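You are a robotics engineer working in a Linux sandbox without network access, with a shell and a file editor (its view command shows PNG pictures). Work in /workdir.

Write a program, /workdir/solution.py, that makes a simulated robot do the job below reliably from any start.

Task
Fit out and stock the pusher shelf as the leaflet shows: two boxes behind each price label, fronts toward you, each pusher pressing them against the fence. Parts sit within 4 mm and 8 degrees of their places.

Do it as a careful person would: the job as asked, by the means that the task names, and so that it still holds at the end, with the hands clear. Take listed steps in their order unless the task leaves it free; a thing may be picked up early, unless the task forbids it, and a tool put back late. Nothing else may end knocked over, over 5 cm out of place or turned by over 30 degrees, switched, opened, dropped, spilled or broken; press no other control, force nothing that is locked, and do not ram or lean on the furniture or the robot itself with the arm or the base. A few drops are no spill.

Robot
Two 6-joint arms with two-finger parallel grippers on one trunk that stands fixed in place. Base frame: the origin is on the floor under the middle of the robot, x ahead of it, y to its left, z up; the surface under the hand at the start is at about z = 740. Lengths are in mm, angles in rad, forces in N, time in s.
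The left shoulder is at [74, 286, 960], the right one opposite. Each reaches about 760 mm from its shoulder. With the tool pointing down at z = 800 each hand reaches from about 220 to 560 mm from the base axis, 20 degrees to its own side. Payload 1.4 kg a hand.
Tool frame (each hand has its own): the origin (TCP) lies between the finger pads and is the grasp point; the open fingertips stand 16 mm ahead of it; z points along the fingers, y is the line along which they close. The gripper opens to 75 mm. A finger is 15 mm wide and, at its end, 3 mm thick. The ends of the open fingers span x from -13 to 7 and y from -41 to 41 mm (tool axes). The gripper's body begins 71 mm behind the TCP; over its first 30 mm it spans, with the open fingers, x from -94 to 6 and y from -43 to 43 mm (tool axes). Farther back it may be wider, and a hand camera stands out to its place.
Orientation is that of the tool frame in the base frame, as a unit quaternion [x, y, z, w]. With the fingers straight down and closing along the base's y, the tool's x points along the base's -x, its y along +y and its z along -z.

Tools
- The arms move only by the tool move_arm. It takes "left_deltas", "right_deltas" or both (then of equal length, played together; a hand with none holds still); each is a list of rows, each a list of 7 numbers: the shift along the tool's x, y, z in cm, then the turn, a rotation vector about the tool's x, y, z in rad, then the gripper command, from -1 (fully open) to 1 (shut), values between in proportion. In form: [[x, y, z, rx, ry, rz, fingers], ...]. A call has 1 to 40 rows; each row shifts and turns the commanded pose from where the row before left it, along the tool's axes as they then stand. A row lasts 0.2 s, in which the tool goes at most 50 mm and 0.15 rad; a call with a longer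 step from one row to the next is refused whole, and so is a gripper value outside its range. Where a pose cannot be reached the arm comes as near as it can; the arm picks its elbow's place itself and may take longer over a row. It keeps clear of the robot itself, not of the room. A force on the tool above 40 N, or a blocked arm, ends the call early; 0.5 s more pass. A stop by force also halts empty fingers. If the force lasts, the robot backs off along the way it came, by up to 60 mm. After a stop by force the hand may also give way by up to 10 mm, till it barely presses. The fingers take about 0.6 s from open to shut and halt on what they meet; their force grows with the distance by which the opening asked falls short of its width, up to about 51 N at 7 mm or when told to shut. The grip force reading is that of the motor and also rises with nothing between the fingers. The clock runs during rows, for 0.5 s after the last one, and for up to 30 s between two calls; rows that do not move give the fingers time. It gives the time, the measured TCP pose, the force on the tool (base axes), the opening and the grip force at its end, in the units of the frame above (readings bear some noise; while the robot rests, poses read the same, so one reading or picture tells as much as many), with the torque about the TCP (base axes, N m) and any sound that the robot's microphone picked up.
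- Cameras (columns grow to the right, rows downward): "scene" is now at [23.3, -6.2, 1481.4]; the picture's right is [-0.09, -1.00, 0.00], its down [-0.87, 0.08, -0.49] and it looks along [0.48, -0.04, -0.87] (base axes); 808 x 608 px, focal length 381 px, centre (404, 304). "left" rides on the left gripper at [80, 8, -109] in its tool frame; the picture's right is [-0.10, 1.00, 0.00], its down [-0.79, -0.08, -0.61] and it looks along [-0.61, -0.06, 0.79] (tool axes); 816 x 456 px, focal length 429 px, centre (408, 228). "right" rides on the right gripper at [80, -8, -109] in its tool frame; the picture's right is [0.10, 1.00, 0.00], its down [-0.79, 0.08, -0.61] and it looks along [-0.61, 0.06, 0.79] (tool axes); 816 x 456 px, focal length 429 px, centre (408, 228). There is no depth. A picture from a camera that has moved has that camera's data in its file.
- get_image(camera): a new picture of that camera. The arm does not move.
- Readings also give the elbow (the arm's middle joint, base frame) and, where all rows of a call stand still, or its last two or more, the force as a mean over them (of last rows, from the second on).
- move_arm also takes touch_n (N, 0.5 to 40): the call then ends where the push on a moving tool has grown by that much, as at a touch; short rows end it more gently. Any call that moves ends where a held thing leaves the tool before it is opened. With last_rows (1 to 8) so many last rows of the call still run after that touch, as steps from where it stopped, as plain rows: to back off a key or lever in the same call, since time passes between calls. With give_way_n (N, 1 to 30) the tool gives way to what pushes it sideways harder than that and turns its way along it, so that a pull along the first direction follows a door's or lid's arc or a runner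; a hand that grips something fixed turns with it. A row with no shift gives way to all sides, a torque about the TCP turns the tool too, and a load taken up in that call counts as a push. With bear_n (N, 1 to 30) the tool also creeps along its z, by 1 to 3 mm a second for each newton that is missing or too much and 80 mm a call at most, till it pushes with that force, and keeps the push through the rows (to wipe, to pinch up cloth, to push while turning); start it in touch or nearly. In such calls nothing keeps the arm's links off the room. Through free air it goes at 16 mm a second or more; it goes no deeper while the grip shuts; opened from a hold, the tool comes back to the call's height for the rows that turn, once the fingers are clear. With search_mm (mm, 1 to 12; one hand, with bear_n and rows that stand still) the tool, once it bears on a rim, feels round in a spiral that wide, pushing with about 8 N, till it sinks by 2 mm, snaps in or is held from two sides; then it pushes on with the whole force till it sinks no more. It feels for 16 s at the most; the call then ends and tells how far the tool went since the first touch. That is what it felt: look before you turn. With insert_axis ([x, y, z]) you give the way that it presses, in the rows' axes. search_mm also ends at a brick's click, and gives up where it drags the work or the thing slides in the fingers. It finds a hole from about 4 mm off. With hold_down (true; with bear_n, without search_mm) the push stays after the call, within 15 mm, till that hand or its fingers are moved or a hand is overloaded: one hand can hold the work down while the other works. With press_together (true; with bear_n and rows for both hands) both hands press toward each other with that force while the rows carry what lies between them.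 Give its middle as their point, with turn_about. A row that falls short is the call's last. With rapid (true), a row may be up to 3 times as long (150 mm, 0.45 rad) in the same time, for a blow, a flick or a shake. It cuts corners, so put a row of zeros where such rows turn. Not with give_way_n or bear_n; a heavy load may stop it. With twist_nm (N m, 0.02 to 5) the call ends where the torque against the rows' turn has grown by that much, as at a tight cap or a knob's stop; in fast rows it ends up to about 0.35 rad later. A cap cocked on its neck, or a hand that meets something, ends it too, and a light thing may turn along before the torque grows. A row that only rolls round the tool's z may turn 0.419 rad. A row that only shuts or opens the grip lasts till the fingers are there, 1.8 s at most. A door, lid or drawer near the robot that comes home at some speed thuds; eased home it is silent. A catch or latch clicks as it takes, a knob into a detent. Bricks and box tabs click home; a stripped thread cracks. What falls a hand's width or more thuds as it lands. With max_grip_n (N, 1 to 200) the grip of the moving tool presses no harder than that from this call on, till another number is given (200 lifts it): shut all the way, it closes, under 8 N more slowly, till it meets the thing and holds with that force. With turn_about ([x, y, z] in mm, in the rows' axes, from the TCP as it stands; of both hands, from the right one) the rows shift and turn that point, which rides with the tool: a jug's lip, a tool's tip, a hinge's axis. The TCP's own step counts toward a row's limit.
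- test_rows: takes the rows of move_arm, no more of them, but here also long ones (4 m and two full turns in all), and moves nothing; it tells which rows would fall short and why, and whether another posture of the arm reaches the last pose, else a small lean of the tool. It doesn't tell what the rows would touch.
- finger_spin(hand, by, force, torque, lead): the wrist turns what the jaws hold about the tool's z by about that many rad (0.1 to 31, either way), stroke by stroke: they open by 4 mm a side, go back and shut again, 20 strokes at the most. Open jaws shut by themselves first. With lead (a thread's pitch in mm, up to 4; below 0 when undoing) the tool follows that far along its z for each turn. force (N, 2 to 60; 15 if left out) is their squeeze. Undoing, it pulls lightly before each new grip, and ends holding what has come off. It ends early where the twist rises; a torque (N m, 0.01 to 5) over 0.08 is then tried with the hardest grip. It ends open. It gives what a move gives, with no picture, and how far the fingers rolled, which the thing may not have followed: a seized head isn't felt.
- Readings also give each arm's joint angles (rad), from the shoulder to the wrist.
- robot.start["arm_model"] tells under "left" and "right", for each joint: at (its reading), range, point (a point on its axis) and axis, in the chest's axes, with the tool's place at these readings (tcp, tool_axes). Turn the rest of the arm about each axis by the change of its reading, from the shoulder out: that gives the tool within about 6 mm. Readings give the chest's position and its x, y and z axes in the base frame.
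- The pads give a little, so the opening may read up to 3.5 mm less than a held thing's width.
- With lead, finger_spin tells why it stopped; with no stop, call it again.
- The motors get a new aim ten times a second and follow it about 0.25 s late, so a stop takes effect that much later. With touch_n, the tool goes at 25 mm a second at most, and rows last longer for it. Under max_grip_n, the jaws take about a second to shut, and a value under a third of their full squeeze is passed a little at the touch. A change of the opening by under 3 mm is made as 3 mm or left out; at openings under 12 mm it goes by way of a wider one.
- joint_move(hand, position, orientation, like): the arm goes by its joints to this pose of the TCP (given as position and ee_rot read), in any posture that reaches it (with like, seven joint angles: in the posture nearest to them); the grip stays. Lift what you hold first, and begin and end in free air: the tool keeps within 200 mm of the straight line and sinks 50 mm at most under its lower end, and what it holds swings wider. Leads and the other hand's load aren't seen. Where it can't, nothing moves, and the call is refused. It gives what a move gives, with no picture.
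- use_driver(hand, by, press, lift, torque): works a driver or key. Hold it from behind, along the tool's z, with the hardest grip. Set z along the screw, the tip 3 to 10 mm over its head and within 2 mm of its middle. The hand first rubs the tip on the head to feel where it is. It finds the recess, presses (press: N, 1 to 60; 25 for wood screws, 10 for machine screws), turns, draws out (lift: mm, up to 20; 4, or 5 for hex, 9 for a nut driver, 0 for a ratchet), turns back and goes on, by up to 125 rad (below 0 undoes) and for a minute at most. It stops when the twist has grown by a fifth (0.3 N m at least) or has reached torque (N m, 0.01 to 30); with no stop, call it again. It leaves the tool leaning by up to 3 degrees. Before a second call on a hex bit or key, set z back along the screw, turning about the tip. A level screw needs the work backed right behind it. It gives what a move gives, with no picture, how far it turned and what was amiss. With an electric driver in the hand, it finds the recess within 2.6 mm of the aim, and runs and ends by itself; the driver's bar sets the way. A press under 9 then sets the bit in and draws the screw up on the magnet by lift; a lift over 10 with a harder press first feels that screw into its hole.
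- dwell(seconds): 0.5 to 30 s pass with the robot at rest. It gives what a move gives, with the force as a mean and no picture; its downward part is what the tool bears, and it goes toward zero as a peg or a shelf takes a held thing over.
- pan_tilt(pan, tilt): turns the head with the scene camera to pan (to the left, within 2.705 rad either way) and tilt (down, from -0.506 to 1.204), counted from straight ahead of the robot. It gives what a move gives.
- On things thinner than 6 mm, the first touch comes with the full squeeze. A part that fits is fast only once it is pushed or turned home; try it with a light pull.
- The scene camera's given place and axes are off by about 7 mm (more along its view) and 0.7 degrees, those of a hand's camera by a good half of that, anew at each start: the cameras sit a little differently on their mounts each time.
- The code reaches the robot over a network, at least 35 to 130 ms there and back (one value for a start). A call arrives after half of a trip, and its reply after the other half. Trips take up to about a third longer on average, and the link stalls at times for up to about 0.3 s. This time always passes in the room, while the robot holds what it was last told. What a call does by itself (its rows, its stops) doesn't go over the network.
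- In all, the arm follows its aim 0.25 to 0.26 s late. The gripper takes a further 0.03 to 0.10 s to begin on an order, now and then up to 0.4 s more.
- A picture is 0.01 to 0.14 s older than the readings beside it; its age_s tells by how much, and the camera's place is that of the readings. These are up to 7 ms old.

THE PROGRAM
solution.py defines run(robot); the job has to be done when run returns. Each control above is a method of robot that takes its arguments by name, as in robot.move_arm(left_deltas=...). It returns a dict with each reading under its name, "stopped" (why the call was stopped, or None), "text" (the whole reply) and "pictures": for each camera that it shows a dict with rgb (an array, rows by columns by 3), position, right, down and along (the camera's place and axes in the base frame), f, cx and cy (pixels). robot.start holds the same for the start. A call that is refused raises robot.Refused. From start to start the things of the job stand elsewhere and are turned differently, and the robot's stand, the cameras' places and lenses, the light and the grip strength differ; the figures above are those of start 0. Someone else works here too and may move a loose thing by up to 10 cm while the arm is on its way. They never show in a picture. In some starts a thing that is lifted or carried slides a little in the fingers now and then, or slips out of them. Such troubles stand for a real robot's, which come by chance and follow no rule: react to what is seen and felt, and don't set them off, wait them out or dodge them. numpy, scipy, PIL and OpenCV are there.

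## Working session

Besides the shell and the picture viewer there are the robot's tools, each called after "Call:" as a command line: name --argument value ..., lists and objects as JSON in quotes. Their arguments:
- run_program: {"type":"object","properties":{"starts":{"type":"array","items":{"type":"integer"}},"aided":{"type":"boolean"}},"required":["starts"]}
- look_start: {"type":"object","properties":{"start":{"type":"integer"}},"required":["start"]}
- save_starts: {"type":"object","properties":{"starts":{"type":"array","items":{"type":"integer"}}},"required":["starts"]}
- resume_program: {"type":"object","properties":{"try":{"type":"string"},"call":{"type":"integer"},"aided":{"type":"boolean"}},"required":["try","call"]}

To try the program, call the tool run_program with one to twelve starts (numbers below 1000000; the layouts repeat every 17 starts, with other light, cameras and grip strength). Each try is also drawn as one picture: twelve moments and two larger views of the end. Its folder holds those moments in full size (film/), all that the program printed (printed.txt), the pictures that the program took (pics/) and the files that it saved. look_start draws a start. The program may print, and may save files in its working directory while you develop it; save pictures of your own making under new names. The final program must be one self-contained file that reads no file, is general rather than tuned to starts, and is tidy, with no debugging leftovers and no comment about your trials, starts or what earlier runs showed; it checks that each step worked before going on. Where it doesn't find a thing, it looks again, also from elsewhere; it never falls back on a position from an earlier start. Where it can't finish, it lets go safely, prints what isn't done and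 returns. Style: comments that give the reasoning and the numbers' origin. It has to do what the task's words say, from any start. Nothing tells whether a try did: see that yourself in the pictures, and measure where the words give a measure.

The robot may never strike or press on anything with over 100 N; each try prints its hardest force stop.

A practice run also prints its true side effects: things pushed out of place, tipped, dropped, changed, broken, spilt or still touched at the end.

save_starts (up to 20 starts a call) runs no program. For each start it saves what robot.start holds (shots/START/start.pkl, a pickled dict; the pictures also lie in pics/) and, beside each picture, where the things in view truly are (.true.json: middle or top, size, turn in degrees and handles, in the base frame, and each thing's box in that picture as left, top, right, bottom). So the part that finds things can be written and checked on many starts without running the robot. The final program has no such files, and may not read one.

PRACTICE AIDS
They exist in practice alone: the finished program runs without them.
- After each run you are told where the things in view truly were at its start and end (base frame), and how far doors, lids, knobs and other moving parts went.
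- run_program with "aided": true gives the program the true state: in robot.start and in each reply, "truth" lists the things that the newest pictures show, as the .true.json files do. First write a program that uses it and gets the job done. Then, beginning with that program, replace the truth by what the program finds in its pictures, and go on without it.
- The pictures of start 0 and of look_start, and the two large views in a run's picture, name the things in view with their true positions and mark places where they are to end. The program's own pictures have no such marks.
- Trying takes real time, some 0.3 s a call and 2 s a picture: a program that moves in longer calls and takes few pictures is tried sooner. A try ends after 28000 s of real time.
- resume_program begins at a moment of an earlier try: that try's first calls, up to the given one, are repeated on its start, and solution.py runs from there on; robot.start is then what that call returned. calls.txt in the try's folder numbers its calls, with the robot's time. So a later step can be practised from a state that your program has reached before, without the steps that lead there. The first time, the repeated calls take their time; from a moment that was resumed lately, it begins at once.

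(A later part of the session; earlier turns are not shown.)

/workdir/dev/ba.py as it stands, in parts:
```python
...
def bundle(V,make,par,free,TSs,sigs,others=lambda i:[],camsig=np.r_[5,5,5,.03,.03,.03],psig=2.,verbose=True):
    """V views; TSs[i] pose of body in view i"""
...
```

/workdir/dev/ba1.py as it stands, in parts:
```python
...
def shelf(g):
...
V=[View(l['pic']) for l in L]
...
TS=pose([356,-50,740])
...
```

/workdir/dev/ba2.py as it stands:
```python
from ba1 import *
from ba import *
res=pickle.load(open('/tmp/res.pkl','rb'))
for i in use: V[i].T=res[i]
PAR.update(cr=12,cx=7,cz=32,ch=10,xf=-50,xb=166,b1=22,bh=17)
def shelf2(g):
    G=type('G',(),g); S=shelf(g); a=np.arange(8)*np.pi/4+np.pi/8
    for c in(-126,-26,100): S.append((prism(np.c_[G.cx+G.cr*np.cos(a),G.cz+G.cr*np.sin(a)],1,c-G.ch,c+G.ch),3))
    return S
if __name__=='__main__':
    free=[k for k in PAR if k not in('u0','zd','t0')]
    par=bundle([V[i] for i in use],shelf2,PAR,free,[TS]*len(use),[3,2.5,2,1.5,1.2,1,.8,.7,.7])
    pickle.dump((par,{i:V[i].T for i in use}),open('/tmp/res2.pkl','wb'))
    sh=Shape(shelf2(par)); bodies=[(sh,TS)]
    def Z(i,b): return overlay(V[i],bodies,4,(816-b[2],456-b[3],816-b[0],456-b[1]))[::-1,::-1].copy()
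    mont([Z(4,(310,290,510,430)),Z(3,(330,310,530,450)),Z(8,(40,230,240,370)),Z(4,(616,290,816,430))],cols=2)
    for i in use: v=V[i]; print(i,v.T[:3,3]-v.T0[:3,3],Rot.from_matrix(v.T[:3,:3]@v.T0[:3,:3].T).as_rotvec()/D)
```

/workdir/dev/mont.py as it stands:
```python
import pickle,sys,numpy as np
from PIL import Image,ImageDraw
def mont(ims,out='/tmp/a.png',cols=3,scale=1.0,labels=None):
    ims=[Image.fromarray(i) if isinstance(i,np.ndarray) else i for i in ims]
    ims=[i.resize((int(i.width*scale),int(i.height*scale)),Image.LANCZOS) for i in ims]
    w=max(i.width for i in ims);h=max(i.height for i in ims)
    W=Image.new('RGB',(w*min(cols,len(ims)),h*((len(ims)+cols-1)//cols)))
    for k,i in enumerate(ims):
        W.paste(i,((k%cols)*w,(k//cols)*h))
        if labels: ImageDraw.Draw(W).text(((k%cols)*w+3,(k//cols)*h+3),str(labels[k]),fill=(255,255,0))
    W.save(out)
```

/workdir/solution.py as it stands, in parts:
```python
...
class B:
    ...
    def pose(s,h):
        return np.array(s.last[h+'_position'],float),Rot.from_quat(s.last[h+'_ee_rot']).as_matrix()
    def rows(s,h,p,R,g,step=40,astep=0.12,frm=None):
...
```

View /tmp/a.png

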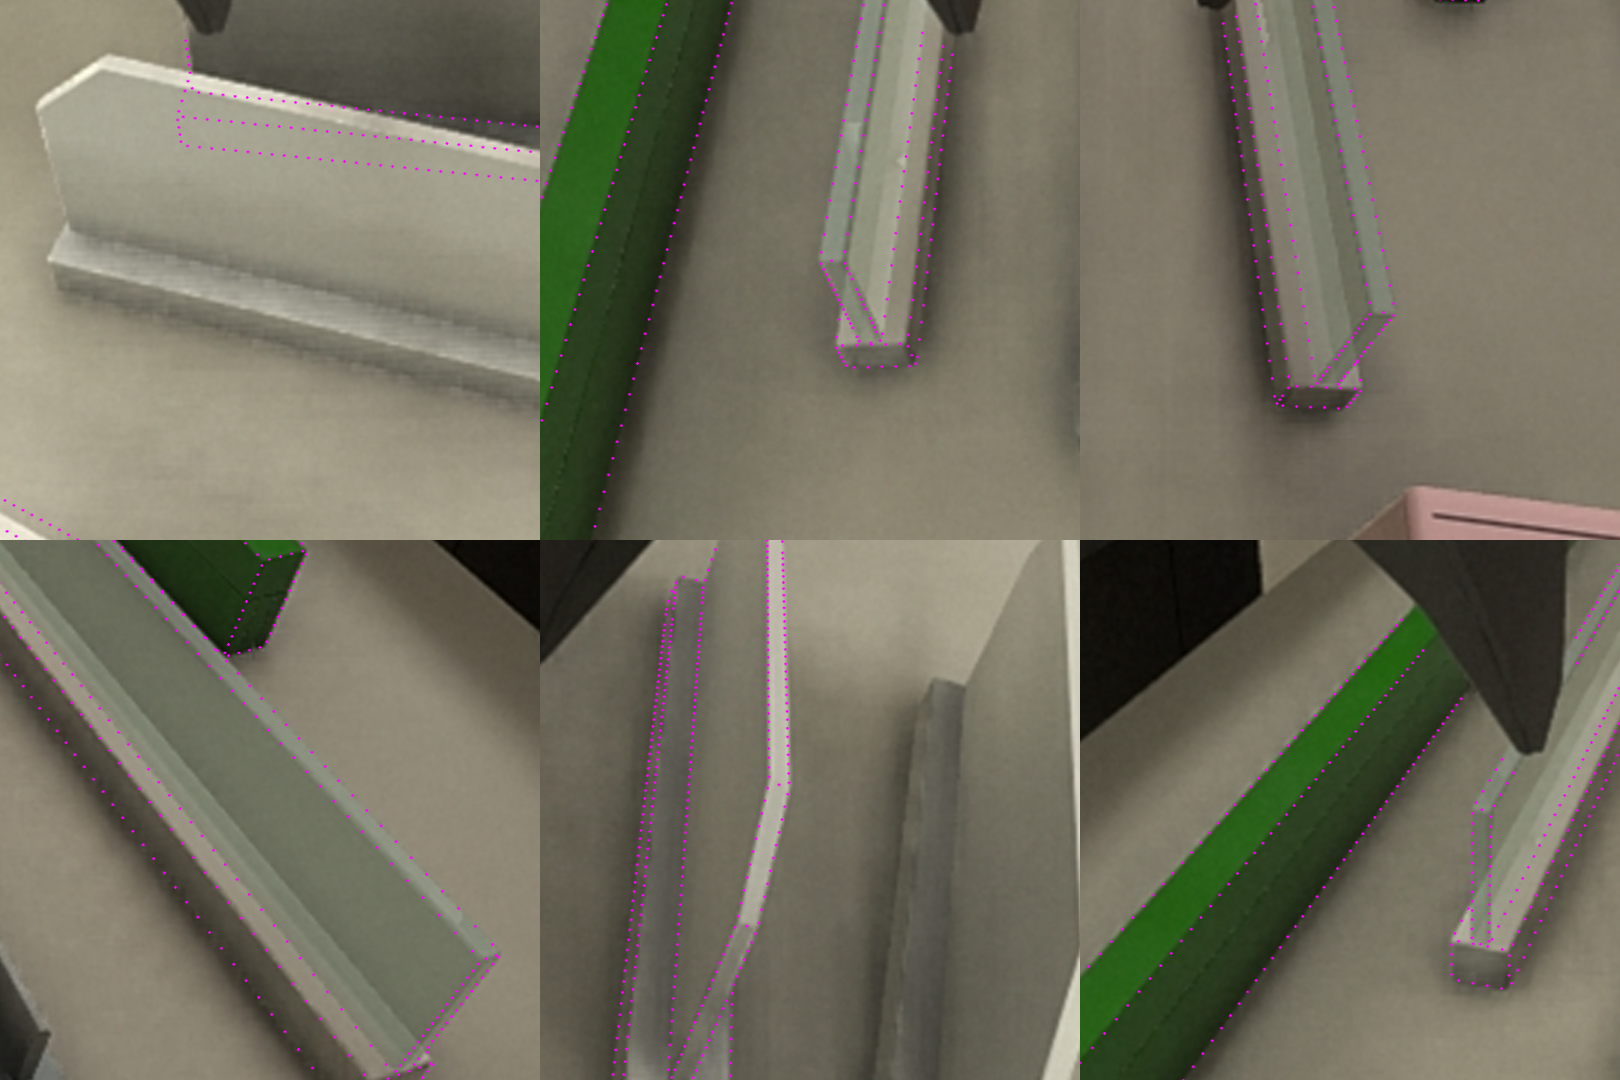

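```bash
mkdir -p /workdir/src; cd /workdir/dev; export OMP_NUM_THREADS=1 OPENBLAS_NUM_THREADS=1; cat > ba6.py <<'E'
from ba1 import *
from ba import *
from ba2 import shelf2
par0,res=pickle.load(open('/tmp/res3.pkl','rb'))
for i in use: V[i].T=pose([0,0,1.1])@res[i]
P=dict(hw=179.7,xf=-48.2,zp=10,rx=-41.15,rt=1.3,rl=160,rz=26.5,w0=-31.6,s0=-26.3,s1=-12.1,sl=170.6,zd=22,zw=22,p0=-8.6,p1=156.3,ph=9.3,zk=9.5,zs=9.5,xb=167,th=5.9,t0=-7,t1=153.7,
  u0=-10,u1=-5.3,uh=21.4,uz0=23,uz1=93.7,b1=23.7,bh=15.9,bz=26.8,cr=12.1,cx=7.85,cz=39.5,ch=10)
free=[k for k in P if k not in('u0','t0','zd','zw','zs')]
par=bundle([V[i] for i in use],shelf2,P,free,[TS]*len(use),[1,.8,.7,.7,.7],psig=.2,camsig=np.r_[.3,.3,.3,.001,.001,.001])
E
python3 ba6.py
cd /workdir/src; cat > a_geometry.py <<'E'
"""Fit out and stock the pusher shelf.

The leaflet's steps: four dividers, the fence, the price strip, the pushers back until they lock,
a first row of boxes, a second row, and the pushers let forward against the boxes.

The parts fit with about 1 mm of play while the arms' readings are off by up to 10 mm and
6 degrees, so everything rests on matching the edges of known shapes in the pictures. The shelf
is the reference: each arm learns its own errors from looks at it.
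Lengths are in mm. A pose is a 4x4 matrix; a twist is a shift followed by a rotation vector.
"""
import itertools

import cv2
import numpy as np
from scipy.spatial import ConvexHull
from scipy.spatial.transform import Rotation

DEG = np.pi / 180
TABLE = 740.0                                   # height of the table top
SIDE = {"left": 1, "right": -1}


# ------------------------------------------------------------------ poses

def pose(p=(0, 0, 0), R=np.eye(3)):
    p, R = np.asarray(p, float), np.asarray(R, float)
    T = np.zeros(np.broadcast_shapes(p.shape[:-1], R.shape[:-2]) + (4, 4))
    T[..., :3, :3], T[..., :3, 3], T[..., 3, 3] = R, p, 1
    return T


def shift(x=0, y=0, z=0):
    return pose(np.stack(np.broadcast_arrays(x, y, z), -1))


def turn(axis, angle):
    """Rotation about x, y or z (0, 1, 2); the angle may be an array."""
    T = pose(np.zeros(np.shape(angle) + (3,)))
    i, j = (axis + 1) % 3, (axis + 2) % 3
    T[..., i, i] = T[..., j, j] = np.cos(angle)
    T[..., j, i], T[..., i, j] = np.sin(angle), -np.sin(angle)
    return T


def inv(T):
    R = np.swapaxes(T[..., :3, :3], -1, -2)
    return pose(-(R @ T[..., :3, 3:])[..., 0], R)


def put(T, points):
    return points @ T[:3, :3].T + T[:3, 3]


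def twist(v):
    return pose(v[:3], Rotation.from_rotvec(v[3:]).as_matrix())


def untwist(T):
    return np.r_[T[:3, 3], Rotation.from_matrix(T[:3, :3]).as_rotvec()]


def blend(A, B, share):
    return A @ twist(untwist(inv(A) @ B) * share)


def spread(mm, degrees):
    """Covariance of a twist from its standard deviations."""
    return np.diag(np.r_[np.broadcast_to(mm, 3), np.broadcast_to(degrees, 3) * DEG] ** 2)


def standing(x, y, yaw, z=TABLE):
    return shift(x, y, z) @ turn(2, yaw)


def yaw_of(T):
    return np.arctan2(T[..., 1, 0], T[..., 0, 0])


DOWN = turn(1, np.pi)                           # fingers down, closing along y


# ------------------------------------------------------------------ arm kinematics
# Link lengths and ranges are those of robot.start["arm_model"], without its locked third joint.

Q_LOW = np.array([-2.58, -1.535, 0.24, -1.535, 0.035, -2.059])   # the elbow is straight at 0.24
Q_HIGH = np.array([3.01, 2.059, 3.054, 1.535, 3.106, 2.059])
UPPER_ARM, FOREARM, ELBOW_BEND = 264.0, np.hypot(245, 60), np.arctan2(60, 245)
WRIST_DROP = 74.0
TCP = np.array([44.0, 0, 166.3])                # from the wrist's last two axes, in tool axes


def links(side, q):
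    """Poses of shoulder, elbow, wrist and tool for the joint angles q."""
    q = np.moveaxis(np.asarray(q, float), -1, 0)
    shoulder = shift(60, 300 * side, 960) @ turn(2, -side * q[0]) @ shift(x=20) @ turn(1, q[1])
    elbow = shoulder @ shift(z=UPPER_ARM) @ turn(1, q[2] - np.pi / 2)
    wrist = elbow @ shift(245, 0, 60) @ turn(1, q[3] - np.pi / 2)
    tool = (wrist @ shift(z=-WRIST_DROP) @ turn(0, side * (q[4] - np.pi / 2))
            @ turn(2, side * q[5]) @ DOWN @ shift(*TCP))
    return shoulder, elbow, wrist, tool


def solve_joints(side, T):
    """Joint angles for tool poses, elbow up. Out of reach the elbow falls below its range."""
    w = (T @ np.r_[-TCP, 1])[..., :3] - [60, 300 * side, 960]
    swing = np.arctan2(w[..., 1], w[..., 0])
    M = turn(2, -swing) @ T @ DOWN
    pitch = np.arctan2(M[..., 0, 2], M[..., 2, 2])
    r = np.hypot(w[..., 0], w[..., 1]) - 20 + WRIST_DROP * np.sin(pitch)
    z = w[..., 2] + WRIST_DROP * np.cos(pitch)
    d = np.hypot(r, z)
    inner = np.clip((UPPER_ARM ** 2 + FOREARM ** 2 - d * d) / (2 * UPPER_ARM * FOREARM), -1, 1)
    bend = np.pi - np.arccos(inner)
    lift = np.arctan2(r, z) - np.arctan2(FOREARM * np.sin(bend), UPPER_ARM + FOREARM * np.cos(bend))
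    elbow = bend + ELBOW_BEND - np.maximum(d - UPPER_ARM - FOREARM, 0) / 100
    return np.stack([-side * swing, lift, elbow, pitch + np.pi - lift - elbow,
                     np.pi / 2 - side * np.arcsin(np.clip(M[..., 1, 2], -1, 1)),
                     side * np.arctan2(M[..., 1, 0], M[..., 1, 1])], -1)


def joint_room(q):
    """Angle left to the nearest joint limit. A nearly straight elbow steers badly."""
    room = np.minimum(q - Q_LOW, Q_HIGH - q)
    return np.minimum(room.min(-1), room[..., 2] - 0.25)


def gravity_torques(side, q, load):
    """Torques (N m) on the joints from estimated link masses and the load (kg) in the fingers."""
    shoulder, elbow, wrist, tool = links(side, q)
    s, e, w, t = (T[..., :3, 3] for T in (shoulder, elbow, wrist, tool))
    hand = (tool @ [-40, 0, -110, 1])[..., :3]
    masses = [(1.2, (s + e) / 2), (1.0, (e + w) / 2), (0.4, w), (0.9, hand), (load, t)]
    pivot = (wrist @ [0, 0, -WRIST_DROP, 1])[..., :3]
    joints = [(s, shoulder[..., :3, 1]), (e, shoulder[..., :3, 1]), (w, shoulder[..., :3, 1]),
              (pivot, side * wrist[..., :3, 0])]
    torques = np.zeros(np.shape(q))
    for k, (point, axis) in enumerate(joints):
        lever = sum(m * (c - point) for m, c in masses[min(k, 3):])
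        torques[..., k + 1] = 9.81e-3 * (lever[..., 0] * axis[..., 1] - lever[..., 1] * axis[..., 0])
    return torques
E
cat > b_shapes.py <<'E'


# ------------------------------------------------------------------ shapes

def block(x, y, z):
    return np.array(list(itertools.product(x, y, z)), float)


def across(outline, y):
    """Prism from an outline in x and z."""
    return np.array([(x, side, z) for x, z in outline for side in y], float)


class Shape:
    """A union of convex solids, each given by its corners. Faces of one tint that lie flush
    show no edge between them."""

    def __init__(self, solids, tints=None):
        planes, first, edges, tint, count = [], [], [], [], 0
        for k, corners in enumerate(solids):
            faces = ConvexHull(corners).equations
            faces = faces[np.unique(faces.round(4) + 0.0, axis=0, return_index=True)[1]]
            on = (np.abs(corners @ faces[:, :3].T + faces[:, 3]) < 1e-3).astype(int)
            edges += list(np.argwhere(np.triu(on @ on.T >= 2, 1)) + count)
            first.append(len(planes))
            planes += list(faces)
            tint += [tints[k] if tints else 0] * len(faces)
            count += len(corners)
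        self.solids, self.corners = solids, np.vstack(solids)
        self.planes, self.first, self.edges, self.tint = map(np.array, (planes, first, edges, tint))
        self.owner = np.searchsorted(self.first, np.arange(len(planes)), "right") - 1
        self.low, self.high = self.corners.min(0), self.corners.max(0)

    def hit(self, origin, rays):
        """How far along each ray the shape is met (inf: not at all), and on which face."""
        depth, face = np.full(len(rays), np.inf), np.zeros(len(rays), int)
        a, b = ((bound - origin) / (rays + 1e-12) for bound in (self.low - 1, self.high + 1))
        near = np.nonzero(np.minimum(a, b).max(1) < np.maximum(a, b).min(1))[0]
        if len(near):
            slope = rays[near] @ self.planes[:, :3].T + 1e-12
            reach = -(self.planes[:, :3] @ origin + self.planes[:, 3]) / slope
            inward = np.where(slope < 0, reach, -np.inf)
            enter = np.maximum.reduceat(inward, self.first, 1)
            leave = np.minimum.reduceat(np.where(slope > 0, reach, np.inf), self.first, 1)
            enter[(enter > leave) | (enter < 0)] = np.inf
            depth[near] = enter.min(1)
            face[near] = np.where(self.owner == enter.argmin(1)[:, None], inward, -np.inf).argmax(1)
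        return depth, face


# The kit's measures come from fitting these shapes to close pictures from all sides.
# Shelf axes: x away from the robot, y to the left, the origin on the table.
FLOOR, DECK = 10.0, 22.0                        # heights of the slots' floor and of the lanes
POCKET_X, POCKET_YS = 73.8, (163, 37, -89, -163)
FENCE_X, RIB_X = -19.2, -41.15
LANES = {"rose": 100, "tea": -26, "plaster": -126}   # as the price labels read from the left
PUSHER_FACE, PUSHER_TOP, PUSHER_TRAVEL = -10.0, 93.7, 135.0


def shelf_shape():
    wide, high = (-179.6, 179.6), (FLOOR, DECK)
    solids = [block((-48.2, 167), wide, (0, FLOOR)),
              block((RIB_X - 1.2, RIB_X + 1.2), (-160, 160), (FLOOR, 26.5))]
    solids += [block(x, wide, high) for x in ((-31.4, -26.3), (-12.1, -8.8), (156.4, 167))]
    solids += [block((-26.3, -12.1), (170.6 * s, 179.6 * s), high) for s in (-1, 1)]
    rims = [wide[1]] + [y + 9.3 * s for y in POCKET_YS for s in (1, -1)] + [wide[0]]
    solids += [block((-8.8, 156.4), rims[k:k + 2], high) for k in range(0, 10, 2)]
    tracks = [block((-7, 153.7), (y - 5.9, y + 5.9), (DECK - 1, DECK + 0.05)) for y in LANES.values()]
    return Shape(solids + tracks, [0] * len(solids) + [1] * 3)


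def pusher_shape():
    angles = (np.arange(8) + 0.5) * np.pi / 4
    spring = across(np.c_[7.8 + 12.1 * np.cos(angles), 39.5 + 12.1 * np.sin(angles)], (-10, 10))
    return Shape([block((PUSHER_FACE, -5.3), (-21.4, 21.4), (23, PUSHER_TOP)),
                  block((-5.3, 23.7), (-15.9, 15.9), (23, 26.8)), spring], [0, 0, 1])


def slab(length, thickness, z):
    return block((-length / 2, length / 2), (-thickness / 2, thickness / 2), z)


# Loose things stand on z = 0 with their length along x; a printed front faces their -y.
SHAPES = {
    "shelf": shelf_shape(),
    "pusher": pusher_shape(),
    "divider": Shape([slab(163, 16, (0, 12)),
                      across([(-80, 12), (80, 12), (80, 50), (66, 66), (-66, 66), (-80, 50)],
                             (-1.45, 1.45))]),
    "fence": Shape([slab(340, 12, (0, 12)), slab(340, 3.6, (12, 46))]),
    "strip": Shape([slab(328, 10.8, (0, 30))]),
    "rose": Shape([slab(118, 42, (0, 82))]),
    "tea": Shape([slab(118, 42, (0, 82))]),
    "plaster": Shape([slab(66, 40, (0, 90))]),
}

# Sections of a finger from the tip up: z, x range, y range outward from the pad's tip.
FINGER = [(14.8, (-5.6, 6.5), (0, 2.8)), (-12.1, (-29.3, 6.6), (0.8, 7.5)),
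          (-48, (-52, 6.8), (1.9, 22.3)), (-63, (-92, 6.8), (2.3, 22.5))]


def finger_solids(opening):
    solids = []
    for s in (-1, 1):
        rings = [block(x, s * (opening / 2 + np.array(y)), [z]) for z, x, y in FINGER]
        solids += [np.vstack(rings[k:k + 2]) for k in range(3)]
    return solids


def hand_solids(opening):
    """Fingers, their slides, the gripper's body, its motor and the camera on its stick."""
    half = opening / 2 + 23
    return finger_solids(opening) + [
        block((-94, 7), (-half, half), (-72, -54)), block((-94, 6), (-43, 43), (-101, -71)),
        block((-78, -10), (-34, 34), (-170, -101)), block((-10, 75), (-14, 14), (-128, -112)),
        block((68, 108), (-24, 24), (-140, -98))]


class Thing:
    """A shape at a pose T. C is the covariance of a twist in its own axes; None: it is fixed."""

    def __init__(self, kind, T, C=None, shape=None):
        self.kind, self.T, self.C, self.shape = kind, T, C, shape or SHAPES[kind]
E
cat > c_vision.py <<'E'


# ------------------------------------------------------------------ matching edges in pictures

class View:
    """A picture, its camera's pose T with covariance C, and a mask of what the robot hides."""

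    def __init__(self, picture):
        self.rgb = picture["rgb"]
        self.image = cv2.GaussianBlur(self.rgb.astype(np.float32), (0, 0), 0.6)
        self.f, self.centre = picture["f"], np.array([picture["cx"], picture["cy"]]) - 0.5
        u, _, v = np.linalg.svd(np.array([picture[k] for k in ("right", "down", "along")]).T)
        self.given = pose(picture["position"], u @ v)
        self.T, self.C = self.given, spread(6, 0.6)
        self.size = np.array(self.rgb.shape[1::-1])
        self.hidden = np.zeros(self.rgb.shape[:2], bool)

    def pixels(self, points):
        P = put(inv(self.T), points)
        return self.centre + self.f * P[..., :2] / np.maximum(P[..., 2:], 1)

    def rays(self, uv):
        return np.c_[(uv - self.centre) / self.f, np.ones(len(uv))] @ self.T[:3, :3].T

    def on_level(self, uv, z):
        rays = self.rays(uv)
        return self.T[:3, 3] + rays * ((z - self.T[2, 3]) / np.minimum(rays[:, 2:], -1e-3))

    def shows(self, uv):
        ok = (uv > 4).all(-1) & (uv < self.size - 5).all(-1)
        ok[ok] = ~self.hidden[uv[ok][:, 1].astype(int), uv[ok][:, 0].astype(int)]
        return ok

    def colours(self, uv):
        flat = uv.reshape(-1, 2).astype(np.float32)
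        grid = np.resize(flat, (len(flat) // 1024 + 1, 1024, 2))   # remap limits its map's sides
        found = cv2.remap(self.image, grid, None, cv2.INTER_CUBIC, borderMode=cv2.BORDER_REPLICATE)
        return found.reshape(-1, 3)[:len(flat)].reshape(uv.shape[:-1] + (3,))

    def cover(self, solids, margin=0):
        """Mask of the pixels that convex solids (corners in base axes) cover."""
        mask = np.zeros(self.hidden.shape, np.uint8)
        for corners in solids:
            P = put(inv(self.T), corners)
            front, back = P[P[:, 2] >= 8], P[P[:, 2] < 8]
            if len(front):
                share = (front[:, None, 2:] - 8) / (front[:, None, 2:] - back[:, 2:])
                P = np.vstack([front, (front[:, None] + share * (back - front[:, None])).reshape(-1, 3)])
                uv = self.centre + self.f * P[:, :2] / P[:, 2:]
                cv2.fillConvexPoly(mask, cv2.convexHull(uv.round().astype(np.int32)), 1)
        return cv2.dilate(mask, np.ones((2 * margin + 1,) * 2)) > 0

    def cast(self, uv, things):
        """Depth, surface normal and surface number of what each pixel shows."""
        rays = self.rays(uv)
        depth, normal, surface = np.full(len(uv), 1e5), np.zeros((len(uv), 3)), np.full(len(uv), -1)
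        for k, thing in enumerate(things):
            R = thing.T[:3, :3]
            d, face = thing.shape.hit((self.T[:3, 3] - thing.T[:3, 3]) @ R, rays @ R)
            m = d < depth
            depth[m], normal[m] = d[m], thing.shape.planes[face[m], :3] @ R.T
            surface[m] = 2 * k + thing.shape.tint[face[m]]
        return depth, normal, surface

    def edges(self, thing, things, gap=6):
        """Points on the visible edges of a thing: edge number, place in the thing's axes,
        pixel, and the edge's normal in the picture (pointing outward on the outline)."""
        A, B = (thing.shape.corners[thing.shape.edges[:, k]] for k in (0, 1))
        M = inv(self.T) @ thing.T
        scale = self.f / np.maximum(put(M, (A + B) / 2)[:, 2], 100)
        count = np.clip(np.linalg.norm(B - A, axis=1) * scale / gap + 0.5, 0, 200).astype(int)
        edge = np.repeat(np.arange(len(count)), count)
        share = (np.arange(len(edge)) - np.repeat(np.cumsum(count) - count, count) + 0.5) / count[edge]
        X = A[edge] + (B - A)[edge] * share[:, None]
        P, along = put(M, X), (B - A)[edge] @ M[:3, :3].T
        z = np.maximum(P[:, 2:], 1)
        uv = self.centre + self.f * P[:, :2] / z
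        tangent = along[:, :2] - P[:, :2] / z * along[:, 2:]
        length = np.linalg.norm(tangent, axis=1, keepdims=True) + 1e-9
        n = tangent[:, ::-1] * [-1, 1] / length
        ok = (z[:, 0] > 30) & self.shows(uv) & ((length * self.f / z)[:, 0] > 4)
        edge, X, z, uv, n = edge[ok], X[ok], z[ok, 0], uv[ok], n[ok]
        # An edge shows where the rays just beside it meet different surfaces, one of them at it.
        (d1, n1, s1), (d2, n2, s2) = (self.cast(uv + k * n, things) for k in (-0.03, 0.03))
        ok = np.abs(np.minimum(d1, d2) - z) < 0.6 + 0.002 * z
        ok &= (s1 != s2) | ((n1 * n2).sum(1) < 0.95) | (np.abs(d1 - d2) > 4)
        n = n * np.where(d1 > d2, -1, 1)[:, None]
        twins = np.unique(np.c_[uv[ok] / 2, 2 * n[ok] ** 2].round(), axis=0, return_index=True)[1]
        ok = np.nonzero(ok)[0][np.sort(twins)]
        return edge[ok], X[ok], uv[ok], n[ok], np.abs(d1 - d2)[ok] > 1e4

    def steps(self, uv, n, reach):
        """Brightness steps along each normal: their offsets, and strengths from 0 to 1."""
        k = np.arange(-reach - 1.5, reach + 1.6, 0.5)
        line = uv[:, None] + k[:, None] * n[:, None]
        beside = (n[:, ::-1] * [1, -1])[:, None]
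        profile = sum(self.colours(line + a * beside) for a in (-3, -1.5, 0, 1.5, 3)) / 5
        slope = np.sqrt(((profile[:, 2:] - profile[:, :-2]) ** 2).mean(2))
        a, b, c = slope[:, :-2], slope[:, 1:-1], slope[:, 2:]
        peak = (b > a) & (b >= c) & (b > 1.5)       # grain alone gives steps of about 1
        offset = k[2:-2] + 0.25 * peak * (a - c) / np.minimum(a - 2 * b + c, -1e-6)
        return offset, peak * b / (b + 5)

    def edge_field(self, blur):
        """Per pixel, the doubled direction of the brightness slope, saturating with its size."""
        root = np.sqrt(np.maximum(self.image, 0))
        gx, gy = (cv2.Sobel(root, cv2.CV_32F, *order) / 8 for order in ((1, 0), (0, 1)))
        xx, yy, xy = ((a * b).mean(2) for a, b in ((gx, gx), (gy, gy), (gx, gy)))
        field = np.dstack([xx - yy, 2 * xy]) / (xx + yy + 0.2 ** 2)[..., None]
        field[self.hidden] = 0
        return cv2.GaussianBlur(field, (0, 0), blur)


def doubled(n):
    return np.stack([n[..., 0] ** 2 - n[..., 1] ** 2, 2 * n[..., 0] * n[..., 1]], -1)


def fit(view, used, things, widths=(2.5, 1.5, 1, 0.7), outline_only=False):
    """Move the camera and the loose things among `used`, as far as their covariances allow, until
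    their edges lie on the picture's. Each round looks for steps within a narrower width (pixels).
    Updates poses and covariances; returns for each thing how well its edges match (0 to 1) and
    how many points of them show."""
    free = [view] + [t for t in used if t.C is not None]
    starts, size = [b.T for b in free], 6 * len(free)
    prior = np.zeros((size, size))
    for k, b in enumerate(free):
        prior[6 * k:6 * k + 6, 6 * k:6 * k + 6] = np.linalg.inv(b.C + spread(1e-3, 1e-4))
    for width in widths:
        parts = []
        for k, thing in enumerate(used):
            edge, X, uv, n, outline = view.edges(thing, things)
            if outline_only:
                edge, X, uv, n = edge[outline], X[outline], uv[outline], n[outline]
            M = inv(view.T) @ thing.T
            P = put(M, X)
            slope = view.f / P[:, 2:] * np.c_[n, -(n * P[:, :2]).sum(1) / P[:, 2]]
            J = np.zeros((len(X), size))
            J[:, :6] = -np.c_[slope, np.cross(P, slope)]
            if thing.C is not None:
                at, own = 6 * free.index(thing), slope @ M[:3, :3]
                J[:, at:at + 6] = np.c_[own, np.cross(X, own)]
            # Points on one edge share their errors, so a long edge counts less than its points.
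            parts.append((J, uv, n, 1 / (2 + np.bincount(edge)[edge] / 10), np.full(len(X), k)))
        J, uv, n, trust, owner = (np.concatenate(column) for column in zip(*parts))
        offset, strength = view.steps(uv, n, int(2 * width + 2))
        moved = np.concatenate([untwist(inv(T) @ b.T) for T, b in zip(starts, free)])
        x, each = np.zeros(size), np.arange(len(J))
        for _ in range(5):
            match = strength * np.exp(-0.5 * ((offset - (J @ x)[:, None]) / width) ** 2)
            best = match.argmax(1)
            weighted = J.T * (match[each, best] * trust / width ** 2)
            H = weighted @ J + prior
            x = np.linalg.solve(H, weighted @ offset[each, best] - prior @ moved)
        for k, b in enumerate(free):
            b.T = b.T @ twist(x[6 * k:6 * k + 6])
    C = np.linalg.inv(H)
    for k, b in enumerate(free):
        b.C = C[6 * k:6 * k + 6, 6 * k:6 * k + 6]
    counts = np.bincount(owner, minlength=len(used))
    return np.bincount(owner, match[each, best], len(used)) / np.maximum(counts, 1), counts


def aim_camera(view, used, things, reach, rolls, tries=5):
    """Fit a camera whose pose is too uncertain for `fit` alone: slide the expected edges over the
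    picture by up to `reach` pixels at several rolls, and refine the best few places."""
    found = [view.edges(t, things, 12) for t in used]
    X = np.vstack([put(t.T, f[1]) for t, f in zip(used, found)])
    direction = doubled(np.vstack([f[3] for f in found]))
    if len(X) < 10:
        return 0.0
    T0, C0, pad = view.T, view.C, reach + 80
    field = np.pad(view.edge_field(2.5), ((pad, pad), (pad, pad), (0, 0)))
    depth, places = np.median(put(inv(T0), X)[:, 2]), []
    for roll in rolls:
        view.T = T0 @ turn(2, roll * DEG)
        at = view.pixels(X).round().astype(int).clip(-70, view.size + 70) + pad
        score = sum(field[v - reach:v + reach + 1:3, u - reach:u + reach + 1:3] @ d
                    for (u, v), d in zip(at, direction)).astype(np.float32)
        for j, i in np.argwhere(score == cv2.dilate(score, np.ones((3, 3)))):
            du, dv = (3 * i - reach) / view.f, (3 * j - reach) / view.f
            # The camera is off both in place and in direction; let each explain a part.
            step = np.r_[-0.3 * depth * du, -0.3 * depth * dv, 0, 0.65 * dv, -0.65 * du, 0]
            places.append((score[j, i], view.T @ twist(step)))
    results = []
    for _, T in sorted(places, key=lambda p: -p[0])[:tries]:
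        view.T, view.C = T, C0
        match, counts = fit(view, used, things, (5, 3, 2, 1.2, 0.7))
        results.append((match @ counts / max(counts.sum(), len(X)), view.T))
    match, view.T = max(results, key=lambda r: r[0])
    view.C = C0
    return match
E
cat > d_arm.py <<'E'


# ------------------------------------------------------------------ the arms

class Trouble(Exception):
    """A step went wrong in a way that a fresh look and another try may mend."""


class Arm:
    """One arm, steered by its true poses. Its errors are learnt with a Kalman filter: the seat of
    its base (6 numbers), joint offsets (6), sag per torque (6) and the camera's seat (6)."""

    SAG = np.array([0, 0.06, 0.12, 1.0, 1.0, 0]) * DEG          # usual values, per N m
    SCATTER = spread(0.5, 0.15)                                 # what the model leaves unexplained

    def __init__(self, robot, name):
        self.robot, self.name, self.side = robot, name, SIDE[name]
        self.held, self.grip, self.load = None, None, 0.0       # thing, its pose in the tool, kg
        self.x = np.r_[np.zeros(12), self.SAG, np.zeros(6)]
        self.P = np.diag(np.r_[[8] * 3, [0.7 * DEG] * 3, np.array([1, 1, 1, 3, 3, 3]) * DEG,
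                               0.7 * self.SAG + 1e-5, 3, 3, 5, [0.3 * DEG] * 3] ** 2)
        self.take(robot.start)
        self.fingers = 1 - self.opening / 37.5
        self.mount = inv(self.read) @ View(robot.start["pictures"][name]).given

    def take(self, reply):
        """Note the readings. The joint angles tell the tool's turn more finely than ee_rot."""
        angles = np.delete(reply[self.name + "_joint angles"], 2)
        self.read = pose(reply[self.name + "_position"], links(self.side, angles)[3][:3, :3])
        self.q = solve_joints(self.side, self.read)
        self.opening = reply[self.name + "_gripper_width"]
        self.force = np.array(reply[self.name + "_contact_force"])
        self.text, self.stopped = reply["text"], reply["stopped"]

    def base(self, x):
        seat = shift(60, 300 * self.side, 900)
        return seat @ twist(x[:6]) @ inv(seat)

    def joint_errors(self, q, x):
        return x[6:12] + x[12:18] * gravity_torques(self.side, q, self.load)

    def true_links(self, q, x=None):
        x = self.x if x is None else x
        return [self.base(x) @ T for T in links(self.side, q + self.joint_errors(q, x))]

    @property
    def T(self):
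        """The tool's true pose."""
        return self.true_links(self.q)[3]

    @property
    def camera_seat(self):
        return self.mount @ twist(self.x[18:])

    def joints_for(self, T):
        """The readings at which the tool is truly at T."""
        q = solve_joints(self.side, inv(self.base(self.x)) @ T)
        return q - self.joint_errors(q - self.x[6:12], self.x)

    def room(self, T):
        return joint_room(self.joints_for(T))

    def solids(self):
        """Rough hulls of the whole arm, for masking it in pictures."""
        *joints, tool = self.true_links(self.q)
        ball = block(*[(-48, 48)] * 3)
        balls = [put(T, ball) for T in joints + [tool @ shift(*-TCP)]]
        return ([np.vstack(balls[k:k + 2]) for k in range(3)]
                + [put(tool, s) for s in hand_solids(self.opening)])

    # ---- learning

    def camera_model(self, q):
        """The camera's true pose at these readings, and its slopes by the error numbers."""
        def camera(x):
            return self.true_links(q, x)[3] @ self.mount @ twist(x[18:])
        T = camera(self.x)
        return T, np.array([untwist(inv(T) @ camera(self.x + d)) for d in 1e-5 * np.eye(24)]).T * 1e5

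    def look(self):
        """A hand picture, placed by what is known of the arm."""
        view = View(self.robot.get_image(camera=self.name)["pictures"][self.name])
        view.q = solve_joints(self.side, view.given @ inv(self.mount))
        view.T, slopes = self.camera_model(view.q)
        view.C = slopes @ self.P @ slopes.T + self.SCATTER
        view.expected = view.T, view.C
        tool = view.T @ inv(self.camera_seat)
        view.hidden = view.cover([put(tool, s) for s in hand_solids(self.opening)[:8]], 4)
        return view

    def learn(self, view):
        """Take over what a fit against the shelf has told about the camera's pose."""
        T0, C0 = view.expected
        gain = self.P @ self.camera_model(view.q)[1].T @ np.linalg.inv(C0)
        self.x = self.x + gain @ untwist(inv(T0) @ view.T)
        self.P = self.P - gain @ (C0 - view.C) @ gain.T

    def find_fingers(self):
        """Learn the camera's seat from the fingers' outline. Returns how well that matched."""
        view = self.look()
        view.hidden[:] = False
        view.hidden[335:] = True                # below this row the slides join the outline
        # The fingers are the darkest thing in sight; clipping the rest removes its edges.
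        view.T = self.camera_seat
        inside = view.cover(finger_solids(self.opening)) & ~view.hidden
        view.image = np.minimum(view.image, 1.7 * np.percentile(view.image[inside], 60))
        fingers = Thing("fingers", pose(), shape=Shape(finger_solids(self.opening)))
        T0, view.C = view.T, self.P[18:, 18:].copy()
        C0 = view.C
        for widths in ((20, 14, 10, 7, 5, 3), (2, 1.2, 0.7)):
            # Wide rounds only bring the outline near; the covariance must not hold them back.
            view.C = C0 * (25 if widths[0] > 2 else 1)
            match = fit(view, [fingers], [fingers], widths, outline_only=True)[0][0]
        if match > 0.45:
            C = view.C + spread(0.2, 0.05)
            gain = self.P[:, 18:] @ np.linalg.inv(C0)
            self.x = self.x + gain @ untwist(inv(T0) @ view.T)
            self.P = self.P - gain @ (C0 - C) @ gain.T
        return match

    # ---- moving

    def rows_through(self, readings, step):
        """Rows from the present reading through others, at most `step` mm each."""
        rows, at = [], self.read
        for T in readings:
            v = untwist(inv(at) @ T)
            n = int(max(np.linalg.norm(v[:3]) / step, np.linalg.norm(v[3:]) / 0.14)) + 1
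            for k in range(n):
                along = twist(v * k / n)[:3, :3].T @ v[:3]
                rows.append([*(along / n / 10), *(v[3:] / n), self.fingers])
            at = T
        return rows

    def play(self, rows, **options):
        rows = [[float(number) for number in row] for row in rows]
        for k in range(0, len(rows), 40):
            self.take(self.robot.move_arm(**{self.name + "_deltas": rows[k:k + 40]}, **options))
            if self.held is not None:
                self.held.T = self.T @ self.grip
            if self.stopped:
                break
        return self.stopped

    def still(self, count=1):
        return [[0, 0, 0, 0, 0, 0, self.fingers]] * count

    def move(self, *poses, step=30, **options):
        """Straight moves through true poses. Returns why it stopped early, or None."""
        readings = [links(self.side, self.joints_for(T))[3] for T in poses]
        return self.play(self.rows_through(readings, step), **options)

    def swing(self, *postures):
        """Move evenly in the joints, which stays within their ranges."""
        readings, q = [], self.q
        for goal in postures:
            between = q + (goal - q) * np.linspace(0, 1, 60)[:, None]
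            T = links(self.side, between)[3]
            steps = [untwist(d) for d in inv(T[:-1]) @ T[1:]]
            rows = sum(max(np.linalg.norm(v[:3]) / 42, np.linalg.norm(v[3:]) / 0.125) for v in steps)
            n = int(rows) + 1
            readings += list(links(self.side, q + (goal - q) * np.arange(1, n + 1)[:, None] / n)[3])
            q = goal
        return self.play(self.rows_through(readings, 49))

    def miss(self, T):
        """How far the tool is from T: mm and degrees."""
        v = untwist(inv(self.T) @ T)
        return np.linalg.norm(v[:3]), np.linalg.norm(v[3:]) / DEG

    def settle(self, T, mm=0.7, degrees=0.3, tries=4):
        """Friction leaves the tool short of its command; add the rest until it is there."""
        for _ in range(tries):
            if np.all(np.less(self.miss(T), (mm, degrees))) or self.move(T):
                break

    def open_to(self, width, **options):
        self.fingers = float(np.clip(1 - width / 37.5, -1, 1))
        return self.play(self.still(2), **options)
E
cat > /workdir/dev/build.sh <<'E'
#!/bin/bash
# usage: build.sh [experiment file]  -> solution.py ; always refreshes dev/lib.py
cd /workdir
cat src/[a-z]_*.py > dev/lib.py
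if [ -n "$1" ]; then cat dev/lib.py dev/dbg.py "$1" > solution.py; else cp dev/lib.py solution.py; fi
python3 -m py_compile solution.py && rm -rf __pycache__
E
chmod +x /workdir/dev/build.sh
```

```text
1 0.662 0.394
0.8 0.64 0.342
0.7 0.624 0.313
0.7 0.625 0.312
0.7 0.625 0.311
hw=178.90(0.03), xf=-47.77(0.04), zp=8.56(0.07), rx=-41.28(0.03), rt=0.81(0.02), rl=160.31(0.12), rz=26.93(0.06), w0=-31.12(0.04), s0=-26.52(0.04), s1=-11.88(0.04), sl=170.64(0.09), p0=-9.22(0.06), p1=156.79(0.08), ph=9.44(0.02), zk=8.80(0.05), xb=166.58(0.06), th=5.87(0.02), t1=153.64(0.11), u1=-5.32(0.03), uh=21.45(0.03), uz0=22.98(0.08), uz1=93.71(0.05), b1=23.68(0.07), bh=15.83(0.06), bz=26.82(0.09), cr=12.15(0.05), cx=7.83(0.05), cz=39.51(0.07), ch=9.99(0.06)
```

```bash
cd /workdir; ls -la . src dev runs; cat dev/build.sh; wc src/*
```

```text
.:
total 40
drwxr-xr-x  8 agent agent 4096 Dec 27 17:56 .
drwxr-xr-x 22 root  root  4096 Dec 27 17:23 ..
drwxr-xr-x  2 agent agent 4096 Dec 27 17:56 dev
drwxr-xr-x  2 agent agent 4096 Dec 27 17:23 pics
drwxr-xr-x  7 agent agent 4096 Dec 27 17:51 runs
drwxr-xr-x 19 agent agent 4096 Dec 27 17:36 shots
-rw-r--r--  1 agent agent 5097 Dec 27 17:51 solution.py
drwxr-xr-x  2 agent agent 4096 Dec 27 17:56 src
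drwxr-xr-x  3 agent agent 4096 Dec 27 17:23 start0

dev:
total 68
drwxr-xr-x 2 agent agent 4096 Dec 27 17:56 .
drwxr-xr-x 8 agent agent 4096 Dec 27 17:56 ..
-rw-r--r-- 1 agent agent 1734 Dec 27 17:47 ba.py
-rw-r--r-- 1 agent agent 2047 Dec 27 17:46 ba1.py
-rw-r--r-- 1 agent agent  988 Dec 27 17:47 ba2.py
-rw-r--r-- 1 agent agent 2044 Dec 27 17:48 ba3.py
-rw-r--r-- 1 agent agent 3373 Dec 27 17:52 ba4.py
-rw-r--r-- 1 agent agent 1966 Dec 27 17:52 ba5.py
-rw-r--r-- 1 agent agent  606 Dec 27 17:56 ba6.py
-rw-r--r-- 1 agent agent 1851 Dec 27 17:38 base0.py
-rw-r--r-- 1 agent agent 3036 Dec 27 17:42 base1.py
-rwxr-xr-x 1 agent agent  296 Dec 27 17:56 build.sh
-rw-r--r-- 1 agent agent 1671 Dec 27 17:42 kin.py
-rw-r--r-- 1 agent agent  618 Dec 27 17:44 mont.py
-rw-r--r-- 1 agent agent 7095 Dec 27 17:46 vis0.py
-rw-r--r-- 1 agent agent  754 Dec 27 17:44 zoom.py

runs:
total 28
drwxr-xr-x 7 agent agent 4096 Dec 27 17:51 .
drwxr-xr-x 8 agent agent 4096 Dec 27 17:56 ..
drwxr-xr-x 3 agent agent 4096 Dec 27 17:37 002_start1
drwxr-xr-x 4 agent agent 4096 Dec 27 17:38 003_start0
drwxr-xr-x 4 agent agent 4096 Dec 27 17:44 004_start13
drwxr-xr-x 4 agent agent 4096 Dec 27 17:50 005_start13
drwxr-xr-x 4 agent agent 4096 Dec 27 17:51 006_start13

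src:
total 44
drwxr-xr-x 2 agent agent  4096 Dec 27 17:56 .
drwxr-xr-x 8 agent agent  4096 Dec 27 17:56 ..
-rw-r--r-- 1 agent agent  5529 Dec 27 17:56 a_geometry.py
-rw-r--r-- 1 agent agent  5762 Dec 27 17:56 b_shapes.py
-rw-r--r-- 1 agent agent 10382 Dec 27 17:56 c_vision.py
-rw-r--r-- 1 agent agent  8111 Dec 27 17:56 d_arm.py
#!/bin/bash
# usage: build.sh [experiment file]  -> solution.py ; always refreshes dev/lib.py
cd /workdir
cat src/[a-z]_*.py > dev/lib.py
if [ -n "$1" ]; then cat dev/lib.py dev/dbg.py "$1" > solution.py; else cp dev/lib.py solution.py; fi
python3 -m py_compile solution.py && rm -rf __pycache__
  140   848  5529 src/a_geometry.py
  123   790  5762 src/b_shapes.py
  191  1493 10382 src/c_vision.py
  179   985  8111 src/d_arm.py
  633  4116 29784 total
```

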